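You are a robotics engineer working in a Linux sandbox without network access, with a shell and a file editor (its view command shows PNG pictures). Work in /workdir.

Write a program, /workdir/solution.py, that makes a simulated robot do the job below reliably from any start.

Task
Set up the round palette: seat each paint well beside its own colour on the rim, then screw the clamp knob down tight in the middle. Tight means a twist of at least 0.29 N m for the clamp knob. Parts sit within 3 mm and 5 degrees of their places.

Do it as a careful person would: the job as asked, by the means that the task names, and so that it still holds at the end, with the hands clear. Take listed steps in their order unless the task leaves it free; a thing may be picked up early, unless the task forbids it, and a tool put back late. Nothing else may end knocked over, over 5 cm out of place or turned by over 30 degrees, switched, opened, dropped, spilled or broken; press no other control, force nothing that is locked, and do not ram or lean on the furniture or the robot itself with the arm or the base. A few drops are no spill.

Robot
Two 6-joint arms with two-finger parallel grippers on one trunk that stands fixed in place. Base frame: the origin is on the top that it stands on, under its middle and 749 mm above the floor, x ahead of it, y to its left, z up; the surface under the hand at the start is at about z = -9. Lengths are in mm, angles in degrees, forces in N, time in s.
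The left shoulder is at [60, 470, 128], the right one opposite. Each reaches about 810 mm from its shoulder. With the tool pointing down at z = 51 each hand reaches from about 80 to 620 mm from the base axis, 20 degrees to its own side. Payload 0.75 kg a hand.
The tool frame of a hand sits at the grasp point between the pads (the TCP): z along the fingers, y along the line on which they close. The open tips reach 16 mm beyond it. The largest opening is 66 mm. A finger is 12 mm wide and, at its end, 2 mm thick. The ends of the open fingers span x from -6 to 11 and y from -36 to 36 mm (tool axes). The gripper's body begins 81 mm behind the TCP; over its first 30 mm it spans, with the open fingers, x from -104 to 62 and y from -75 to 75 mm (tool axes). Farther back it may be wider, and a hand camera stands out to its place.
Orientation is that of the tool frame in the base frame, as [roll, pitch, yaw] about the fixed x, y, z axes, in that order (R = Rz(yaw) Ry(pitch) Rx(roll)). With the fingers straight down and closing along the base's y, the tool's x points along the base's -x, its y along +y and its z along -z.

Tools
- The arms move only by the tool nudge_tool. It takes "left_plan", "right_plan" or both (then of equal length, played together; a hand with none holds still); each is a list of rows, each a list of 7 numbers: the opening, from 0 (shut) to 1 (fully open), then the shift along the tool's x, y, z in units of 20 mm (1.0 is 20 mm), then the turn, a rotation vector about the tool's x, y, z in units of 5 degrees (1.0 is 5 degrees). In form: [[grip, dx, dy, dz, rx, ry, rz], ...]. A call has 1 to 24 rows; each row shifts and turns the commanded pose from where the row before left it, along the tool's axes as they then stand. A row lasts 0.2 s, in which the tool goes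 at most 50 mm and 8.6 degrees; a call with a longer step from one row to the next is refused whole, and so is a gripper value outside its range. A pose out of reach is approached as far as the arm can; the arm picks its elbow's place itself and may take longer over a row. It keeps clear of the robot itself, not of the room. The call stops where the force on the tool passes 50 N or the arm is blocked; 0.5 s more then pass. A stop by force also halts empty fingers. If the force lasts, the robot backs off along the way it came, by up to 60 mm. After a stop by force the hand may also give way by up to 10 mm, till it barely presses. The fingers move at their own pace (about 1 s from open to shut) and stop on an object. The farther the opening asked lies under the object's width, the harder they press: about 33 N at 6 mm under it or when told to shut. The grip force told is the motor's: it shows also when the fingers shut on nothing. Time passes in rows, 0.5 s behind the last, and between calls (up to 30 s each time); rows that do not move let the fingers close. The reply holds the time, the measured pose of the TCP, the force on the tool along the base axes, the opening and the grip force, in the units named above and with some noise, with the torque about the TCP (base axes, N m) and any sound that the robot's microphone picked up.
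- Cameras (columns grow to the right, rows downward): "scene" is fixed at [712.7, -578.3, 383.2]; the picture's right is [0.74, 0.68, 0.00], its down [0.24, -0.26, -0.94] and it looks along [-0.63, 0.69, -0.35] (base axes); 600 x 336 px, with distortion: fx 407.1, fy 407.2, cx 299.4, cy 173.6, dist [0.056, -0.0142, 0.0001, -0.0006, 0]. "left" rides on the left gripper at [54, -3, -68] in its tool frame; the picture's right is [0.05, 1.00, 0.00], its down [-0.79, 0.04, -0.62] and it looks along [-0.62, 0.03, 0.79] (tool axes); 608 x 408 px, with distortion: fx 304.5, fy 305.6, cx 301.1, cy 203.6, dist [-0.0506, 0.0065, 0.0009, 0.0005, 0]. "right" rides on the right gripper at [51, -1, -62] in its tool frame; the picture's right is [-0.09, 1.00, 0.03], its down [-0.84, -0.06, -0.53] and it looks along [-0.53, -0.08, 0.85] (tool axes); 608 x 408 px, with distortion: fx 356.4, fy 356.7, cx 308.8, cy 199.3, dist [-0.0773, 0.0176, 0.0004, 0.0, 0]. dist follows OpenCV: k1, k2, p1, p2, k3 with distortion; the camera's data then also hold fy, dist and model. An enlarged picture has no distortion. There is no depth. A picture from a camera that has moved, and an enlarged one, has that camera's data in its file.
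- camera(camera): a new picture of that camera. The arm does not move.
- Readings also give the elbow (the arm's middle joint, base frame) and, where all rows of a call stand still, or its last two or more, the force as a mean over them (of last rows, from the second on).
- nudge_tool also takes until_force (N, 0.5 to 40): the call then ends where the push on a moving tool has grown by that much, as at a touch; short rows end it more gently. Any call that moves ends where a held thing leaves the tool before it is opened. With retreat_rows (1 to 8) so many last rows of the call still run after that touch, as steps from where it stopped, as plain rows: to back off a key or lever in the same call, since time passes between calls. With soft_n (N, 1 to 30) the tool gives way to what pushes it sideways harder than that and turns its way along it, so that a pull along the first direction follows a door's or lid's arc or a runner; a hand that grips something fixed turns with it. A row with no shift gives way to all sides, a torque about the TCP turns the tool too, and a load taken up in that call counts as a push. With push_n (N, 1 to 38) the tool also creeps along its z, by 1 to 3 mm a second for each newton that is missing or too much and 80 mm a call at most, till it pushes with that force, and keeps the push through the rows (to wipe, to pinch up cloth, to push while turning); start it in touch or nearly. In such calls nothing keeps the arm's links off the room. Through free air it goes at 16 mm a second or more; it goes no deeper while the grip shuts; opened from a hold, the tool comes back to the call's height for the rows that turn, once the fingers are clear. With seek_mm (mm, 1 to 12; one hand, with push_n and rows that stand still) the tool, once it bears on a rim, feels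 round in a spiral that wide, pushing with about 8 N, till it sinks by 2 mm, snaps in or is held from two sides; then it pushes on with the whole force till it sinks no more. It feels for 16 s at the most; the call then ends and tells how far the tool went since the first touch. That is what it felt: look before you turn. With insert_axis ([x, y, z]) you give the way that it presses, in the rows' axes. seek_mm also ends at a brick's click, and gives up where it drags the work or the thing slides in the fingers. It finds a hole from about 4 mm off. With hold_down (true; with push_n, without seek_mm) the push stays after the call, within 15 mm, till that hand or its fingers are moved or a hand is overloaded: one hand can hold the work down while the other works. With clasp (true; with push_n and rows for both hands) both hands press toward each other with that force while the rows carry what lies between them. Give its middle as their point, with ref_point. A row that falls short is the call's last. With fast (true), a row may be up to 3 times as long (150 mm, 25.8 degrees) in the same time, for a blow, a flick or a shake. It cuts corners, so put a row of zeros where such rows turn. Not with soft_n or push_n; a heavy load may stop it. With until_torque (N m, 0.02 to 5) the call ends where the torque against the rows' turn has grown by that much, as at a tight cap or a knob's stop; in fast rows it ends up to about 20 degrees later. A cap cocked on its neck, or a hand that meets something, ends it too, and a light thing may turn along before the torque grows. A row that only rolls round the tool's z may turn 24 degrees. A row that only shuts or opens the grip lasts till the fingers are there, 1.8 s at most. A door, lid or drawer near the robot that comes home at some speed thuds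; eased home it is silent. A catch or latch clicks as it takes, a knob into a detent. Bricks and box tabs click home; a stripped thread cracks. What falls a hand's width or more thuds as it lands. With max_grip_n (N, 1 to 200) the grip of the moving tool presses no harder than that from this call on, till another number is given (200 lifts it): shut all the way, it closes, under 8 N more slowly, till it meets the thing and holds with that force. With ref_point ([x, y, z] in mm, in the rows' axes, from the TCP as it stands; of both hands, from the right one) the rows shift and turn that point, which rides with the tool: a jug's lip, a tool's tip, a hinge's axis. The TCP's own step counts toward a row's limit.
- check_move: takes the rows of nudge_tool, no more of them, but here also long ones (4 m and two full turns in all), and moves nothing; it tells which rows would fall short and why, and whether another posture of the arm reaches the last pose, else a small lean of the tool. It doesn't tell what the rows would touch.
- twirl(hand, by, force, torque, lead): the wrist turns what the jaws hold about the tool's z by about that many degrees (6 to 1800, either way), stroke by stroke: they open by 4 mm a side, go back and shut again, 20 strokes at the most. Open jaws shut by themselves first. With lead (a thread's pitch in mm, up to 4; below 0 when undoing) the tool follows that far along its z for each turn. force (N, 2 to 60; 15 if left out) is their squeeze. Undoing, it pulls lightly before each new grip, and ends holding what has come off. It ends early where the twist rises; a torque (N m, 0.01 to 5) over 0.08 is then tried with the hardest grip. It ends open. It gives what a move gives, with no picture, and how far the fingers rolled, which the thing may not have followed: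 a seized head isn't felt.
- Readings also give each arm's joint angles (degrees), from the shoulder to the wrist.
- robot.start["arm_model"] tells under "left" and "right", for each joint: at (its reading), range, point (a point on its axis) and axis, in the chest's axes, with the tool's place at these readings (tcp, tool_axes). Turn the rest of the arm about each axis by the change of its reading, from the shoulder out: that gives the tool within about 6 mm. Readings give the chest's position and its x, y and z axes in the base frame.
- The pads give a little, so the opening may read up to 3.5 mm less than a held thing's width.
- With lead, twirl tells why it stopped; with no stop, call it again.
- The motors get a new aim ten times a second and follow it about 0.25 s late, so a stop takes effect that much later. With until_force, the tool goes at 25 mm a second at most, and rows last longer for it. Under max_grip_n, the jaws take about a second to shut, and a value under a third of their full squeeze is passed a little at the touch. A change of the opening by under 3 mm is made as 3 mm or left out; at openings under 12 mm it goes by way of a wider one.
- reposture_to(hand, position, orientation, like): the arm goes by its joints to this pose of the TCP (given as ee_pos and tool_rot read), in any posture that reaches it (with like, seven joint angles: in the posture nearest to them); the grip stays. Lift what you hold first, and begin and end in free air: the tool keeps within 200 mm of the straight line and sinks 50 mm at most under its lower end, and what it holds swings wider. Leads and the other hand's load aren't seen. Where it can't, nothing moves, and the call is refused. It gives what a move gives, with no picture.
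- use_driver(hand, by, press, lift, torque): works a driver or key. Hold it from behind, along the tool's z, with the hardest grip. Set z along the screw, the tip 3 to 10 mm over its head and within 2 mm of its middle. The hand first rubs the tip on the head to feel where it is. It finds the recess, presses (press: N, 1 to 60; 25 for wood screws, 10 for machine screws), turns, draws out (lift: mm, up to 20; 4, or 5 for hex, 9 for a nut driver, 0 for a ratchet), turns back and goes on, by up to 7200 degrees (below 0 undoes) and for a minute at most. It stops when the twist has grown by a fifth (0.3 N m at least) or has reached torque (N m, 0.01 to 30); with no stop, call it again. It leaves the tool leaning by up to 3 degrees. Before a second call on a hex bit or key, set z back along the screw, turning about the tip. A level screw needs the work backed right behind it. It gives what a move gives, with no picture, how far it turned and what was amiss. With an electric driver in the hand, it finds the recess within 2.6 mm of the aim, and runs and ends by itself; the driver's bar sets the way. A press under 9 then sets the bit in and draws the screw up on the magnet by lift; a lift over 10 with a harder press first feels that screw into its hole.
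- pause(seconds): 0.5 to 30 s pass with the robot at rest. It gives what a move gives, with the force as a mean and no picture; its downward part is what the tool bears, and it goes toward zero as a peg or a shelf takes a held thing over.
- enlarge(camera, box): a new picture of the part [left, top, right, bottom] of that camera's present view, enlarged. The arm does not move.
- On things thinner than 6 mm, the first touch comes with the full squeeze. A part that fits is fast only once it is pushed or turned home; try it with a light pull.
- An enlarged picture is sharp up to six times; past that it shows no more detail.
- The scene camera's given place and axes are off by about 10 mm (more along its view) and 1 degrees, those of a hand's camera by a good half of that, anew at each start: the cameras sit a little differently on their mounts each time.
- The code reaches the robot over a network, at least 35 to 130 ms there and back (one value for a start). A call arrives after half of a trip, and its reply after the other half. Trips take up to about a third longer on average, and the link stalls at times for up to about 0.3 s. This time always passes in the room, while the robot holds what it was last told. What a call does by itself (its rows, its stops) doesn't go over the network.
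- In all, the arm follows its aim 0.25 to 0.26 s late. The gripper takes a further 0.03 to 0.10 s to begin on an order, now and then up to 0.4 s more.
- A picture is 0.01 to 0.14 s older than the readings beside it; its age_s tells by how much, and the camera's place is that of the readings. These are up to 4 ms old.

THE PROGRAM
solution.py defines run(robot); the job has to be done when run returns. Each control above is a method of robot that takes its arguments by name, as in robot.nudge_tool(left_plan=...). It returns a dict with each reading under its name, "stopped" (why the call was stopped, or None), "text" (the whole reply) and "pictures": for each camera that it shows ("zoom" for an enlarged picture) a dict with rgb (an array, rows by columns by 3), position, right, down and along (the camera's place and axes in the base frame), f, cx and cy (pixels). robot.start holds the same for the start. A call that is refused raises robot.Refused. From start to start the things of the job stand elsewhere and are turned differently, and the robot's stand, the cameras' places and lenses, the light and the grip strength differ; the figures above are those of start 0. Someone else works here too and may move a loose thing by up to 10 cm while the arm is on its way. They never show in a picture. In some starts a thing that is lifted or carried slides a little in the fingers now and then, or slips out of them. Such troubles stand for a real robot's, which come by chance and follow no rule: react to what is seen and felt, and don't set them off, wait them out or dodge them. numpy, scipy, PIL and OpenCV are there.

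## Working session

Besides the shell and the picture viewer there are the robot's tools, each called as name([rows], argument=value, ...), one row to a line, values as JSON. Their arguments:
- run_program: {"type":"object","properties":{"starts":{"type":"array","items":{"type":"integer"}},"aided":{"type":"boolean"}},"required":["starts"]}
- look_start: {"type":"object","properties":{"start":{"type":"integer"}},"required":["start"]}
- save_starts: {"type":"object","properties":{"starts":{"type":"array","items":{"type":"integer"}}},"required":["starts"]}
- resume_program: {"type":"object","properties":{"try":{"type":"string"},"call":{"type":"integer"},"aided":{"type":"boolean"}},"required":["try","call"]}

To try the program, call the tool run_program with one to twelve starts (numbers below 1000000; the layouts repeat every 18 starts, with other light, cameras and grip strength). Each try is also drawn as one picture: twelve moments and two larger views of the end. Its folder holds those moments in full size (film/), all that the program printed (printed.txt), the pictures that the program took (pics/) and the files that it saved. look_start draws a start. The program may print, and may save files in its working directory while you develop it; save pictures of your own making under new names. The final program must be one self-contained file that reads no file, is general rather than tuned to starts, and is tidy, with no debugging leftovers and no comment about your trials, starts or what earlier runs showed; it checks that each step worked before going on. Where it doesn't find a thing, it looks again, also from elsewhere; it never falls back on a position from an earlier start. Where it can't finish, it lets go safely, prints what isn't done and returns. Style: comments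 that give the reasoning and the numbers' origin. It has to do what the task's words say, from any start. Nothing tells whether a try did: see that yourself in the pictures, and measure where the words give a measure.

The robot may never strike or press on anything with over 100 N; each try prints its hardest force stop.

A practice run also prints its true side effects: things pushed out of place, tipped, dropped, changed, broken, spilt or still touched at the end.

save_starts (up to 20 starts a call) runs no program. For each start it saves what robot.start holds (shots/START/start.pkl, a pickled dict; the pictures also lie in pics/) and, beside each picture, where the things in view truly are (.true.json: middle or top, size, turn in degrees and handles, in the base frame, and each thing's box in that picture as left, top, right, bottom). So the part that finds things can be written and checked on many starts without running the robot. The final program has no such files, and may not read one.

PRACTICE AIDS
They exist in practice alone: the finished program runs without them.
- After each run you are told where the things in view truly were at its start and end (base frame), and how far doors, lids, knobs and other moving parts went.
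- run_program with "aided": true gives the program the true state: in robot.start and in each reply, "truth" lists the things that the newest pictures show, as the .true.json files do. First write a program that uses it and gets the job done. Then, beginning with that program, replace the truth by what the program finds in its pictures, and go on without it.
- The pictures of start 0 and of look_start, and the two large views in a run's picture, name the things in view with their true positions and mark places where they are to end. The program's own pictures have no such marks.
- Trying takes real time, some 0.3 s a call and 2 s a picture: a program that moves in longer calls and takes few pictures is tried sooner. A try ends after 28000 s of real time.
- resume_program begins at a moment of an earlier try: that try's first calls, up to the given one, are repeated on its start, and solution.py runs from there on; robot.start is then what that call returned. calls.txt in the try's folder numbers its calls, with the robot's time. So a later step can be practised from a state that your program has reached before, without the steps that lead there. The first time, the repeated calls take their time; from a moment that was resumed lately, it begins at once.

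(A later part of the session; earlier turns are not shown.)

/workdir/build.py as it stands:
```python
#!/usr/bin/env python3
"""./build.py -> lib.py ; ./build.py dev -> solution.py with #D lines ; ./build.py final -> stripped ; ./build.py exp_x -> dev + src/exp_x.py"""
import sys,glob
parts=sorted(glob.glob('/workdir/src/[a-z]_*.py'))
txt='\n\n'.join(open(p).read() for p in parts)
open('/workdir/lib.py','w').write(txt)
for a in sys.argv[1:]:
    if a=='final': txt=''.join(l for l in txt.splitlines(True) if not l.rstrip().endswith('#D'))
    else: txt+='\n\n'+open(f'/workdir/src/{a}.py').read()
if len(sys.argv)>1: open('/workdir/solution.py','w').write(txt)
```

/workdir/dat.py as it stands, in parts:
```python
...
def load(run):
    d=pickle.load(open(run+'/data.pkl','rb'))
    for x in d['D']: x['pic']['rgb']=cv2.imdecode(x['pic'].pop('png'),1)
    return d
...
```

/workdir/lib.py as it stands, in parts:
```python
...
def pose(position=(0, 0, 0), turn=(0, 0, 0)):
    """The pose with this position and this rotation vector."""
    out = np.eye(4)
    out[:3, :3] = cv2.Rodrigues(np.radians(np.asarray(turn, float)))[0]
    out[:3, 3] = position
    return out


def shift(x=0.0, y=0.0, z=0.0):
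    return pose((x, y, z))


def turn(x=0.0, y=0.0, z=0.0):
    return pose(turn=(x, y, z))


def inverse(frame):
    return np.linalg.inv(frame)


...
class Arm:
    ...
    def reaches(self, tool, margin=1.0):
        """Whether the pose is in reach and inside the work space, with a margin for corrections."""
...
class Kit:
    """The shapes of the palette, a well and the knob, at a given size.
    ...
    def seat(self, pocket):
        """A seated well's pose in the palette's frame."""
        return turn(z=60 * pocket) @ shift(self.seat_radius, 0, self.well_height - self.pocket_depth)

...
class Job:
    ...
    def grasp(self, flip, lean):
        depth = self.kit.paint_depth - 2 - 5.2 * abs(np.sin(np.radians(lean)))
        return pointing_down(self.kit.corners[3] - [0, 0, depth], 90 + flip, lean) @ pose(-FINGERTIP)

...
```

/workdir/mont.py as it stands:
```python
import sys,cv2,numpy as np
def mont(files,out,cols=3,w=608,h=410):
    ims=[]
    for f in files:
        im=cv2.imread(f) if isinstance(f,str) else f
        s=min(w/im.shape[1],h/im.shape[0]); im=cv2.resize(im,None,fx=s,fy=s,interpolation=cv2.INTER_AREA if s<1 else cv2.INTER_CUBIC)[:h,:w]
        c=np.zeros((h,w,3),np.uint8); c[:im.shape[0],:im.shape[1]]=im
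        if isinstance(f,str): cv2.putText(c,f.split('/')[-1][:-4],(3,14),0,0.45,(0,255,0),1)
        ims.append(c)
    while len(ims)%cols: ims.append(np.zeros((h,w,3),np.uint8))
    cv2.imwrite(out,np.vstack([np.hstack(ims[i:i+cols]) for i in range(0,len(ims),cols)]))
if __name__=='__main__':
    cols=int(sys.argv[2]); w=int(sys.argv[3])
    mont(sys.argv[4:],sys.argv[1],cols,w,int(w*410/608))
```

```bash
cd /workdir && cat src/g_job.py src/dev.py; ls src; cat solution.py | tail -60
```

```text
# ------------------------------------------------------------------------------------------
# The job
# ------------------------------------------------------------------------------------------

SURVEY = [(230, 15, 0), (230, 30, 45), (380, 15, 45), (380, 45, 120), (340, 72, 0)]


class Job:
    def __init__(self, robot):
        self.robot = robot
        self.hands = [Hand(robot, side) for side in SIDES]
        self.kit = Kit()
        self.palette = None
        self.shots = []
        self.seated = set()

    def survey(self):
        for hand in self.hands:
            hand.park()
        sightings = []
        for hand in self.hands:
            hand.find_mount()
            for radius, inward, twist in SURVEY:
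                hand.travel(hand.station(radius, inward, 300, twist, 12))
                self.shots.append(hand.shoot())
            found = find_palette(hand.view(self.shots[-1]), Kit(), [250, 0, 18], 250)
            for back, z, twist in ((30, 200, 0), (0, 110, 90), (0, 70, -20), (0, 110, -90)):
                middle = found.frame[:3, 3] * [1, 1, 0] + [0, 0, 18]
                bearing = hand.bearing(middle)
                for more in range(0, 100, 10):
                    target = pointing_down(middle + polar(-back - more, bearing, z), bearing + twist)
                    if hand.reaches(target):
                        break
                hand.travel(target)
                shot = hand.shoot()
                view = hand.view(shot)
                again = find_palette(view, Kit(), middle, 130)
                if again:
                    mark(view, Kit().palette, again)  #D
                    sightings.append((shot, inverse(view.frame) @ again.frame))
                    found = again
            hand.park()
        self.palette, size, scatter = calibrate(self.hands, sightings)
        note("calibrated", len(sightings), self.palette, size * 190, scatter, self.hands[0].offsets, self.hands[1].offsets)  #D
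        kit = self.kit = Kit(size)
        self.table = self.palette[2, 3] - kit.rim_height
        for hand in self.hands:
            hand.cruise = self.palette[2, 3] + kit.stud_top + 46
        tints = sum(rim_tints(s.hand.view(s), kit, self.palette) for s, _ in sightings)
        wheels = [(first + way * np.arange(6)) % 6 for first in range(6) for way in (1, -1)]
        self.pockets = min(wheels, key=lambda w: sum(hue_errors(tints[k])[paint] for paint, k in enumerate(w)))
        wells, knobs = [], []
        for shot in self.shots:
            view = shot.hand.view(shot)
            aim = view.frame[:3, 3] - view.frame[:3, 2] * (view.frame[2, 3] - self.table - 3) / view.frame[2, 2]
            wells += find_wells(view, kit, aim + [0, 0, kit.well_height], 330)
            knobs.append(find_knob(view, kit, aim, 330))
        wells = distinct(wells)
        rows, paints = linear_sum_assignment(np.array([hue_errors(c) for _, c in wells]) ** 2)
        self.wells = {paint: level(wells[row][0].frame) for row, paint in zip(rows, paints)}
        self.knob = max(filter(None, knobs), key=lambda f: f.support * f.shown).frame
        for p, w in self.wells.items(): note(PAINTS[p], w)  #D
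        note("knob", self.knob, len(wells), self.pockets)  #D

    def grasp(self, flip, lean):
        depth = self.kit.paint_depth - 2 - 5.2 * abs(np.sin(np.radians(lean)))
        return pointing_down(self.kit.corners[3] - [0, 0, depth], 90 + flip, lean) @ pose(-FINGERTIP)

    def seat_of(self, paint):
        return self.palette @ self.kit.seat(self.pockets[paint])

    def see_palette(self, view, *hidden):
        bodies = [apply(self.seat_of(p), self.kit.well_body) for p in self.seated]
        found = view.without(*bodies, *hidden).fit(self.kit.palette, level(self.palette), (4, 4, 2, 0.7, 0.7, 2))
        mark(view, self.kit.palette, found); note("  palette", inverse(level(self.palette)) @ found.frame, found.support, found.shown)  #D
        self.palette = found.frame

    def see_held(self, hand, held):
        view = hand.look()
        found = fit_well(view, self.kit, hand.tool @ held, (2, 0.3, 2, 0.5, 3, 2), inverse(held) @ pose(FINGERTIP))
        mark(view, self.kit.well(view.eye(found.frame)), found); note("  held", inverse(hand.tool @ held) @ found.frame, found.support, found.shown, hand.gap, hand.force)  #D
        return view, found

    def do_well(self, paint):
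        kit = self.kit
        well, seat = self.wells[paint], self.seat_of(paint)
        ways = [(hand, self.grasp(flip, lean), lean) for hand in self.hands for flip in (0, 180) for lean in (0, 12, -12, 22, -22)]
        ways = [w for w in ways if all(w[0].reaches(shift(z=z) @ p @ w[1]) for p in (well, seat) for z in (0, 60))]
        if not ways:
            note("no way", PAINTS[paint])
            return
        hand, grasp, lean = min(ways, key=lambda w: 10 * abs(w[2]) + max(abs(w[0].chain.solve(p @ w[1])[5]) for p in (well, seat)))
        note("==", PAINTS[paint], hand.side, lean)
        self.hands[1 - self.hands.index(hand)].park()
        hand.opening = 22
        hand.travel(shift(z=60) @ well @ grasp)
        view = hand.look()
        well = level(min(find_wells(view, kit, well[:3, 3], 130), key=lambda w: hue_errors(w[1])[paint])[0].frame)
        hand.move(shift(z=20) @ well @ grasp)
        view = hand.look()
        found = fit_well(view, kit, well, (4, 4, 3, 1, 1, 3))
        mark(view, kit.well(view.eye(found.frame)), found); note("  well", inverse(well) @ found.frame, found.support, found.shown, found.frame[2, 3] - self.table - kit.well_height)  #D
        well = found.frame
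        hand.move(shift(z=4) @ well @ grasp, 5)
        hand.move(well @ grasp, 5)
        note("  at", inverse(well) @ hand.tool @ inverse(grasp), hand.force)
        hand.grip(0)
        hand.move(shift(z=25) @ hand.tool, 6)
        view, found = self.see_held(hand, inverse(grasp))
        held = inverse(hand.tool) @ found.frame
        heel = shift(kit.corners[1, 0], 0, -kit.well_height)

        def dipped(out, up, tilt):
            return self.seat_of(paint) @ shift(out, 0, kit.pocket_depth + up) @ heel @ turn(y=-tilt) @ inverse(heel)

        def check(*a):
            nonlocal held
            view, found = self.see_held(hand, held)
            held = inverse(hand.tool) @ found.frame
            self.see_palette(view, apply(found.frame, kit.well_body))
            note("  OFF", a, inverse(dipped(*a) @ heel) @ found.frame @ heel)

        hand.travel(dipped(4, 28, 10) @ inverse(held))
        check(4, 28, 10)
        for a in ((4, 11, 10), (4, 2, 10), (-2, 2, 10), (0, -kit.pocket_depth - 1, 0)):
            hand.move(dipped(*a) @ inverse(held), 3)
            check(*a)
        hand.grip(16)
        hand.move(shift(z=22) @ hand.tool, 6)
        view = hand.look()
        found = fit_well(view, kit, self.seat_of(paint), (3, 3, 4, 5, 5, 4))
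        self.seated.add(paint)
        self.see_palette(view)
        mark(view, kit.well(view.eye(found.frame)), found); note("  END", inverse(self.seat_of(paint)) @ found.frame, found.support)

    def do_knob(self):
        kit = self.kit
        top = self.palette @ shift(z=kit.stud_top)
        hand = self.hands[int(self.knob[1, 3] < 0)]
        self.hands[1 - self.hands.index(hand)].park()

        def over(frame, z, roll=0):
            return pointing_down(frame[:3, 3] + [0, 0, z + kit.flange_height + 3 + FINGERTIP[2]], hand.bearing(frame[:3, 3]) - roll) @ shift(-2)

        hand.opening = 50
        hand.travel(over(self.knob, 65))
        knob = find_knob(hand.look(), kit, self.knob[:3, 3] * [1, 1, 0] + [0, 0, self.table + 4], 130).frame
        hand.move(over(knob, 25))
        view = hand.look()
        found = fit_knob(view, kit, knob, (5, 5, 4, 0.5, 0.5, 0.1))
        mark(view, kit.knob(view.eye(found.frame)), found); note("knob", inverse(knob) @ found.frame, found.support, found.shown, found.frame[2, 3] - self.table)
        knob = found.frame
        hand.move(over(knob, 4), 5)
        hand.move(over(knob, 0), 5)
        hand.grip(0)
        held = inverse(hand.tool) @ knob
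        hand.move(over(knob, 30), 6)
        hand.travel(over(top, 20))

        def check(name):
            nonlocal held, top
            view = hand.look()
            found = fit_knob(view, kit, hand.tool @ held, (2, 2, 2, 1, 1, 0.1), (4, 2.5, 1.5, 1.2))
            held = inverse(hand.tool) @ found.frame
            mark(view, kit.knob(view.eye(found.frame)), found)
            self.see_palette(view, apply(found.frame, polar(kit.flange_radius, range(0, 360, 20))))
            top = self.palette @ shift(z=kit.stud_top)
            note("K", name, "off", found.frame[:3, 3] - top[:3, 3], "held", held[:3, 3], found.support, hand.force, hand.reply[hand.side + "_wrist_torque"][2], *[(*map(int, t["centre"]), int(t["yaw"]), t["tilt"]) for t in hand.reply["truth"] if t["name"] in ("clamp knob", "round palette")], (hand.reply["stopped"] or "")[:55])

        def to(x, y, z):
            hand.move(pose(top[:3, 3] + [x, y, z] - (hand.tool @ held)[:3, 3]) @ hand.tool, 3)

        check("high")
        for x in (4, 3, -2, 1, 0):
            to(x, 0, 12)
            to(x, 0, 6)
            to(x, 0, 2)
            check(f"over {x}")
            to(x, 0, -5)
            check("down")
        roll = 0
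        for stroke in range(14):
            here = pose(np.r_[top[:2, 3], (hand.tool @ held)[2, 3]])
            start = hand.tool
            stopped = hand.follow([here @ pose((0, 0, -a * 1.25 / 360), (0, 0, -a)) @ inverse(here) @ start for a in np.arange(7.5, 150 - roll, 7.5)], until_torque=0.12)
            check("turned")
            here = pose(np.r_[top[:2, 3], (hand.tool @ held)[2, 3]])
            hand.grip(42)
            hand.move(shift(z=4) @ hand.tool)
            roll = -150
            hand.follow(hand.swing(hand.tool, over(here, 5, roll)))
            hand.move(over(here, -2 if stopped else 0, roll))
            hand.grip(0)
            held = inverse(hand.tool) @ here
            check("gripped")
            if stopped:
                raise Trouble("end")


def run(robot):
    job = Job(robot)
    job.survey()
    for paint in range(6):
        job.do_well(paint)
    job.do_knob()
    for hand in job.hands:
        hand.park()
np.set_printoptions(suppress=True,linewidth=220,precision=1,floatmode='fixed')
import pickle
SHOTS=[];OUT=open('notes.txt','w')
def six(T): return np.r_[T[:3,3],turn_of(T)]
def note(*a):
    print(file=OUT,flush=True,*[f'[{len(SHOTS)-1}]']+[('%.2f'%x if isinstance(x,(float,np.floating)) else six(x) if getattr(x,'shape',0)==(4,4) else x) for x in a])
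MARKS=[]
def mark(view,edges,fit):
    MARKS.append((getattr(view,'index',-1),view.project(apply(fit.frame,edges.points)).astype(np.float32)))
_run=run
LOG=[];MOVES=[]
class Spy:
    def __init__(s,r): s.r=r;s.start=r.start;s.Refused=r.Refused
    def __getattr__(s,n):
        def f(**k):
            o=getattr(s.r,n)(**k)
            if n not in('camera',): LOG.append((n,k,{a:b for a,b in o.items() if a!='pictures'},len(SHOTS)))
            return o
        return f
def run(robot):
    try: _run(Spy(robot))
    except Trouble as e: print(e)
    finally: pickle.dump(dict(shots=SHOTS,marks=MARKS,log=LOG,moves=MOVES,start={k:v for k,v in robot.start.items() if k!='pictures'}),open('dbg.pkl','wb'))
a_head.py
b_arm.py
c_view.py
d_shapes.py
dev.py
e_find.py
exp_data.py
exp_joint.py
exp_step.py
f_hand.py
g_job.py
import numpy as np
def run(robot):
    N=lambda rows,**k:robot.nudge_tool(right_plan=rows,**k)
    for s in range(14):
        o=N([[0]*7]*8,push_n=18)
        t=[];x=[]
        for k in range(8):
            o=N([[0,0,0,0,0,0,.5]]);t.append(o['right_wrist_torque'][2]);x+=[l for l in o['text'].splitlines() if not l.startswith(('left','right','chest','time'))]
        print(o['right_ee_pos'],o['right_finger_gap'],o['right_ft_force'],t,round(np.mean(t[1:]),2),*[(int(t['yaw'])) for t in o['truth'] if t['name'] in('clamp knob','round palette')],*x)
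        N([[0]*7]*8,push_n=1);N([[.55,0,0,0,0,0,0]]);N([[.55,0,0,-.4,0,0,0],[.55,0,0,0,0,0,0],[.55,0,0,0,0,0,-4],[.55,0,0,0,0,0,0],[.55,0,0,.35,0,0,0]]);N([[0]*7])
```

```bash
cd /workdir && python3 -c "
import pickle,numpy as np
L=pickle.load(open('layouts.pkl','rb'))
for k in (0,9):
    print('L',k)
    for n,t in L[k].items(): print('  ',n,{a:b for a,b in t.items() if a not in('name','box')})
"; cat plot.py; cat cover.py; cat show.py; cat dat.py; ls runs
```

```text
L 0
   round palette {'centre': [266.0, 30.0, 15.0], 'size': [187.0, 187.0, 47.0], 'yaw': -66.0, 'tilt': 0, 'foot_top_z': [-9.0, 39.0]}
   scarlet paint well {'centre': [229.0, -157.0, 8.0], 'size': [64.0, 49.0, 22.0], 'yaw': -90.0, 'tilt': 0, 'foot_top_z': [-3.0, 19.0]}
   gamboge paint well {'centre': [318.0, -206.0, 8.0], 'size': [64.0, 49.0, 22.0], 'yaw': 156.0, 'tilt': 0, 'foot_top_z': [-3.0, 19.0]}
   lemon yellow paint well {'centre': [501.0, -93.0, 2.0], 'size': [64.0, 49.0, 22.0], 'yaw': -92.0, 'tilt': 0, 'foot_top_z': [-9.0, 13.0]}
   phthalo blue paint well {'centre': [206.0, 241.0, 8.0], 'size': [64.0, 49.0, 22.0], 'yaw': 118.0, 'tilt': 0, 'foot_top_z': [-3.0, 19.0]}
   ultramarine paint well {'centre': [260.0, 355.0, 8.0], 'size': [64.0, 49.0, 22.0], 'yaw': 80.0, 'tilt': 0, 'foot_top_z': [-3.0, 19.0]}
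   permanent rose paint well {'centre': [353.0, 254.0, 8.0], 'size': [64.0, 49.0, 22.0], 'yaw': 9.0, 'tilt': 0, 'foot_top_z': [-3.0, 19.0]}
   clamp knob {'centre': [224.0, -239.0, 9.0], 'size': [51.0, 51.0, 23.0], 'yaw': 128.0, 'tilt': 0, 'foot_top_z': [-3.0, 20.0]}
   knob tray {'centre': [307.0, -181.0, -2.0], 'size': [192.0, 249.0, 12.0], 'yaw': -78.0, 'tilt': 0, 'foot_top_z': [-9.0, 4.0]}
   well tray {'centre': [266.0, 299.0, -2.0], 'size': [192.0, 249.0, 12.0], 'yaw': -77.0, 'tilt': 0, 'foot_top_z': [-9.0, 4.0]}
L 9
   round palette {'centre': [176.0, 40.0, 17.0], 'size': [187.0, 187.0, 47.0], 'yaw': 106.0, 'tilt': 0, 'foot_top_z': [-7.0, 41.0]}
   scarlet paint well {'centre': [90.0, 200.0, 10.0], 'size': [64.0, 49.0, 22.0], 'yaw': 40.0, 'tilt': 0, 'foot_top_z': [-1.0, 21.0]}
   gamboge paint well {'centre': [304.0, -137.0, 10.0], 'size': [64.0, 49.0, 22.0], 'yaw': -31.0, 'tilt': 0, 'foot_top_z': [-1.0, 21.0]}
   lemon yellow paint well {'centre': [148.0, 322.0, 10.0], 'size': [64.0, 49.0, 22.0], 'yaw': -2.0, 'tilt': 0, 'foot_top_z': [-1.0, 21.0]}
   phthalo blue paint well {'centre': [16.0, -94.0, 4.0], 'size': [64.0, 49.0, 22.0], 'yaw': -82.0, 'tilt': 0, 'foot_top_z': [-7.0, 15.0]}
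   ultramarine paint well {'centre': [224.0, -240.0, 10.0], 'size': [64.0, 49.0, 22.0], 'yaw': 140.0, 'tilt': 0, 'foot_top_z': [-1.0, 21.0]}
   permanent rose paint well {'centre': [196.0, 221.0, 10.0], 'size': [64.0, 49.0, 22.0], 'yaw': -137.0, 'tilt': 0, 'foot_top_z': [-1.0, 21.0]}
   clamp knob {'centre': [219.0, 340.0, 11.0], 'size': [51.0, 51.0, 23.0], 'yaw': 32.0, 'tilt': 0, 'foot_top_z': [-1.0, 22.0]}
   well tray {'centre': [240.0, -196.0, 0.0], 'size': [203.0, 243.0, 13.0], 'yaw': 91.0, 'tilt': 0, 'foot_top_z': [-7.0, 6.0]}
   knob tray {'centre': [139.0, 265.0, 0.0], 'size': [203.0, 243.0, 13.0], 'yaw': 99.0, 'tilt': 0, 'foot_top_z': [-7.0, 6.0]}
import numpy as np,cv2
COL=[(255,0,0),(0,160,0),(0,0,255),(200,160,0),(200,0,200),(0,160,220),(0,0,0),(128,128,128)]
def plot(series,w=900,h=200,title='',dots=False):
    im=np.full((h,w,3),255,np.uint8)
    S=[(np.arange(len(s)),np.array(s,float)) if not isinstance(s,tuple) else (np.array(s[0],float),np.array(s[1],float)) for s in series]
    X=np.concatenate([s[0] for s in S]);Y=np.concatenate([s[1] for s in S])
    x0,x1,y0,y1=X.min(),X.max(),np.nanmin(Y),np.nanmax(Y)
    f=lambda x,y:np.stack([45+(x-x0)/(x1-x0+1e-9)*(w-55),h-18-(y-y0)/(y1-y0+1e-9)*(h-34)],-1).astype(np.int32)
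    for v in np.linspace(y0,y1,5):
        p=f(np.array(x0),np.array(v));cv2.line(im,tuple(p),(w,p[1]),(225,225,225));cv2.putText(im,f'{v:.2f}',(0,p[1]+4),0,0.38,(0,0,0))
    for v in np.linspace(x0,x1,6):
        p=f(np.array(v),np.array(y0));cv2.putText(im,f'{v:.1f}',(p[0]-22,h-3),0,0.38,(0,0,0))
    for k,s in enumerate(S):
        P=f(*s)
        if not dots: cv2.polylines(im,[P],False,COL[k%8],1,cv2.LINE_AA)
        for p in P: cv2.circle(im,tuple(p),2 if dots else 1,COL[k%8],-1)
    cv2.putText(im,title,(60,12),0,0.45,(0,0,0));return im
from dat import *
class R: start=pickle.load(open('shots/0/start.pkl','rb'))
a=Arm(R,'right');p=dict(R.start['pictures']['right']);M=inverse(a.tool)@cam(p);p['f']=p['fy']=380
M=pointing_down([0,0,0],0)@np.eye(4);M=np.eye(4);M[:3,3]=[52,0,-65];M[:3,:3]=np.array([[0,1,0],[-.82,0,-.57],[-.57,0,.82]]).T
g=np.stack(np.meshgrid(np.arange(-40,640,10),np.arange(-520,530,10),[15.],indexing='ij'),-1)[:,:,0]
roi=(length(g[...,:2])>85)&(length(np.abs(g[...,:2])-[60,470])>140)&(length(np.abs(g[...,:2])-[60,470])<700)&(np.abs(g[...,1])<470)
def cov(s):
    t=a.station(*s)
    if not a.reaches(t): return None
    v=View(p,t@M).without(*[apply(t,b) for b in finger_bodies(66)])
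    c=np.all([v.sample(v.clear,g+o)>0 for o in polar(38,range(0,360,45))],0)
    d=v.frame[:3,3]-g
    return c&(length(d)<560)&(d[...,2]/length(d)>0.6)
C={s:cov(s) for s in itertools.product((220,260,320,380,440),range(0,95,15),(260,320),(-150,-120,-90,-45,0,45,90,120,150),(0,12,24))}
C={s:c for s,c in C.items() if c is not None and length(apply(a.station(*s),GRIPPER)[:,:2]).min()>110};print(len(C))
tot=np.zeros(roi.shape)
for k in range(8):
    need=roi&(tot<(1 if k<4 else 2))
    s=max(C,key=lambda s:((C[s]|C[s][:,::-1])&need).sum()*(1-abs(s[3])/1500));c=C.pop(s);tot+=c;tot+=c[:,::-1]
    print(s,((tot>0)&roi).sum()/roi.sum(),((tot>1)&roi).sum()/roi.sum())
    if k==3: cv2.imwrite('/tmp/m.png',cv2.resize(np.dstack([tot*60,tot*60,roi*120]).clip(0,255).astype(np.uint8)[::-1,::-1],None,fx=4,fy=4,interpolation=0))
#!/usr/bin/env python3
"""show.py run cols width idx... -> /tmp/m.png with marks"""
import sys,pickle,cv2,numpy as np,glob,mont
r=sorted(glob.glob('runs/*'+sys.argv[1]))[-1];d=pickle.load(open(r+'/dbg.pkl','rb'));cols,w=int(sys.argv[2]),int(sys.argv[3])
I=[]
for a in sys.argv[4:]:
    I+=list(range(int(a.split('-')[0]),int(a.split('-')[-1])+1))
L=[]
for i in I:
    if i>=len(d['shots']): break
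    im=cv2.imdecode(d['shots'][i]['png'],1)[...,::-1].copy()
    for k,P in d['marks']:
        if k==i:
            for u in P: cv2.circle(im,tuple(np.round(u*8).astype(int)),7,(0,255,0),-1,cv2.LINE_AA,3)
    cv2.putText(im,f"{i} {d['shots'][i]['side'][0]}",(3,400),0,1.1,(0,255,255),2);L.append(im)
mont.mont(L,'/tmp/m.png',cols,w,w*408//608)
import pickle,cv2,numpy as np,glob
np.set_printoptions(suppress=True,linewidth=200,precision=2)
def load(run):
    d=pickle.load(open(run+'/data.pkl','rb'))
    for x in d['D']: x['pic']['rgb']=cv2.imdecode(x['pic'].pop('png'),1)
    return d
def lab(x,i=''):
    im=x['pic']['rgb'][...,::-1].copy();cv2.putText(im,f"{i} {x['side'][0]} {x['tag'][:14]}",(3,24),0,0.9,(0,255,0),2);return im
RUNS=['runs/006_start0']+sorted(glob.glob('runs/008_*'))
from lib import *
import mont
def cam(p):
    T=np.eye(4);T[:3,:3]=Rotation.from_matrix(np.array([p['right'],p['down'],p['along']]).T).as_matrix();T[:3,3]=p['position'];return T
def draw(v,pts,im=None,col=(0,255,0),z=1):
    if im is None: im=cv2.resize(v.rgb[...,::-1].astype(np.uint8),None,fx=z,fy=z,interpolation=cv2.INTER_CUBIC)
    for u in v.project(pts).reshape(-1,2): cv2.circle(im,tuple(np.round(((u+.5)*z-.5)*8).astype(int)),10,col,-1,cv2.LINE_AA,3)
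    return im
def pic(path):
    import json
    p=json.load(open(path+'.json'));p['rgb']=cv2.imread(path+'.png')[...,::-1];return p
def calib(D):
    M={}
    for h in SIDES:
        x=[x for x in D if x['side']==h and x['tag']=='fingers'][2]
        v=View(x['pic'],inverse(x['tool'])@cam(x['pic']))
        f=v.fit(finger_edges(x['gap']),np.eye(4),[6,6,6,.3,.3,.3],(20,14,8,4,2,1));M[h]=inverse(f.frame)@v.frame
    return M
def view(x,M,tool=None):
    tool=x['tool'] if tool is None else tool
    return View(x['pic'],tool@M[x['side']]).without(*[apply(tool,b) for b in finger_bodies(x['gap'])])
def dbg(r):
    r=sorted(glob.glob('runs/*'+r))[-1];d=pickle.load(open(r+'/dbg.pkl','rb'))
    for s in d['shots']: s['pic']['rgb']=cv2.imdecode(s['png'],1)
    d['txt']=open(r+'/printed.txt').read()+''.join(open(f).read() for f in glob.glob(r+'/notes.txt'));return d
def sview(s): return View(s['pic'],s['tool']@s['mount']).without(*[apply(s['tool'],b) for b in finger_bodies(s['gap'])])
002_start1
003_start0
004_start0
006_start0
007_start0
008_start1
008_start13
008_start14
008_start17
008_start21
008_start25
008_start34
008_start9
009_start0
010_start0
010_start4
010_start7
011_start0
011_start4
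012_start0
013_start0
014_start0
015_start0
016_start0
017_start0
018_start0
019_start0
```

View /workdir/start0/pics/000_scene.png

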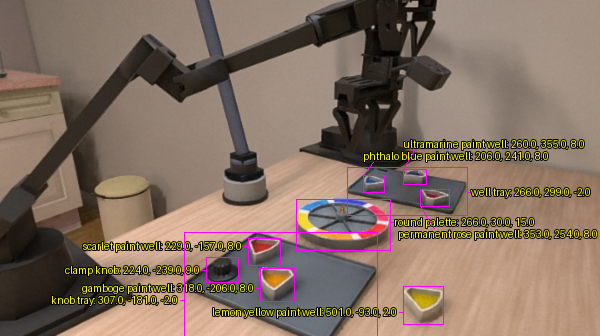

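```bash
cd /workdir && ./build.py && cat > reach1.py <<'E'
from dat import *
L=pickle.load(open('layouts.pkl','rb'))
class R: start=pickle.load(open('shots/0/start.pkl','rb'))
J=Job(R)
print(J.hands[0].chain.limits)
order=['scarlet','permanent rose','ultramarine','phthalo blue','lemon yellow','gamboge']
for k in range(18):
    T=L[k];p=T['round palette'];kit=J.kit=Kit(p['size'][0]/190)
    J.palette=pose([*p['centre'][:2],p['foot_top_z'][0]+kit.rim_height],(0,0,p['yaw']+60))
    out=[]
    for i,n in enumerate(order):
        t=T[n+' paint well'];w=pose([*t['centre'][:2],t['foot_top_z'][1]],(0,0,t['yaw']+90));seat=J.palette@kit.seat(i)
        heel=shift(kit.corners[1,0],0,-kit.well_height)
        dip=lambda o,u,t:seat@shift(o,0,kit.pocket_depth+u)@heel@turn(y=-t)@inverse(heel)
        ok=[(abs(l),h.side[0]) for h in J.hands for f in(0,180) for l in(0,12,-12,22,-22) if all(h.reaches(q@J.grasp(f,l)) for q in (w,shift(z=60)@w,dip(4,50,10),dip(4,2,10),seat))]
        pick=[(abs(l),h.side[0]) for h in J.hands for f in(0,180) for l in(0,12,-12,22,-22) if all(h.reaches(q@J.grasp(f,l)) for q in (w,shift(z=60)@w))]
        put=[(abs(l),h.side[0]) for h in J.hands for f in(0,180) for l in(0,12,-12,22,-22) if all(h.reaches(q@J.grasp(f,l)) for q in (dip(4,50,10),dip(4,2,10),seat))]
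        out.append('%s%d'%(min(ok)[::-1]) if ok else f"NONE{t['centre'][:2]} pick{sorted(set(pick))[:2]} put{sorted(set(put))[:2]}")
    print(k,p['centre'][:2],p['size'][0],*out,'knob',T['clamp knob']['centre'][:2],[t['tilt'] for t in T.values() if t['tilt']], [n for n in T if 'well' not in n and 'knob' not in n and 'palette' not in n])
E
python3 reach1.py
```

```text
[[-175.  175.]
 [-104.   70.]
 [   2.  178.]
 [-175.  175.]
 [-105.  126.]
 [-175.  175.]]
0 [266.0, 30.0] 187.0 r0 l0 l0 l0 r12 r0 knob [224.0, -239.0] [] []
1 [240.0, 13.0] 197.0 l0 r0 l0 r0 r0 l0 knob [163.0, -362.0] [] []
2 [274.0, 63.0] 177.0 l0 NONE[323.0, -121.0] pick[(0, 'r'), (12, 'r')] put[(0, 'l'), (12, 'l')] NONE[286.0, -231.0] pick[(0, 'r'), (12, 'r')] put[(0, 'l'), (12, 'l')] l0 l0 r0 knob [87.0, -287.0] [] []
3 [198.0, 23.0] 197.0 r0 r0 l12 l0 r0 l0 knob [198.0, -274.0] [] []
4 [232.0, -62.0] 178.0 r0 l0 r0 l0 r0 l22 knob [181.0, -329.0] [] []
5 [257.0, -7.0] 188.0 l0 r0 r0 l0 r0 l0 knob [226.0, -289.0] [] []
6 [241.0, 9.0] 182.0 r0 r0 l0 l0 l0 r0 knob [251.0, -361.0] [] []
7 [174.0, 38.0] 200.0 r0 r0 l0 l0 r0 l0 knob [132.0, -246.0] [] []
8 [226.0, -37.0] 182.0 r0 l0 r0 l0 l0 r12 knob [251.0, 324.0] [] []
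9 [176.0, 40.0] 187.0 l0 l0 r0 l0 l12 r0 knob [219.0, 340.0] [] []
10 [230.0, 70.0] 188.0 l22 r22 l0 l22 r0 l0 knob [102.0, -206.0] [] []
11 [213.0, 54.0] 197.0 l0 r12 l0 r0 r0 l0 knob [161.0, -244.0] [] []
12 [215.0, -6.0] 205.0 l0 r0 l0 l0 r0 r0 knob [269.0, -292.0] [] []
13 [287.0, 23.0] 193.0 l0 l0 NONE[270.0, -209.0] pick[(0, 'r'), (12, 'r')] put[(0, 'l'), (12, 'l')] r0 NONE[549.0, -120.0] pick[(22, 'r')] put[(0, 'l'), (0, 'r')] l0 knob [276.0, -396.0] [] []
14 [251.0, 27.0] 205.0 r0 r12 r12 l22 l0 l0 knob [244.0, -355.0] [] []
15 [178.0, -20.0] 202.0 l0 l0 r0 l0 r0 r0 knob [72.0, -288.0] [] []
16 [201.0, 58.0] 183.0 r0 l0 l0 l0 r0 r0 knob [124.0, -322.0] [] []
17 [274.0, 53.0] 181.0 l0 r12 NONE[279.0, -149.0] pick[(0, 'r'), (12, 'r')] put[(0, 'l'), (12, 'l')] l0 NONE[588.0, -69.0] pick[] put[(0, 'l'), (0, 'r')] l0 knob [372.0, -334.0] [] []
```

```bash
cd /workdir
ls shots/9 shots/9/pics; python3 mont.py /tmp/m.png 2 800 shots/9/pics/000_scene.png shots/27/pics/000_scene.png shots/8/pics/000_scene.png shots/17/pics/000_scene.png
```

```text
shots/9:
pics
start.pkl

shots/9/pics:
000_left.json
000_left.png
000_left.true.json
000_right.json
000_right.png
000_right.true.json
000_scene.json
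000_scene.png
000_scene.true.json
```

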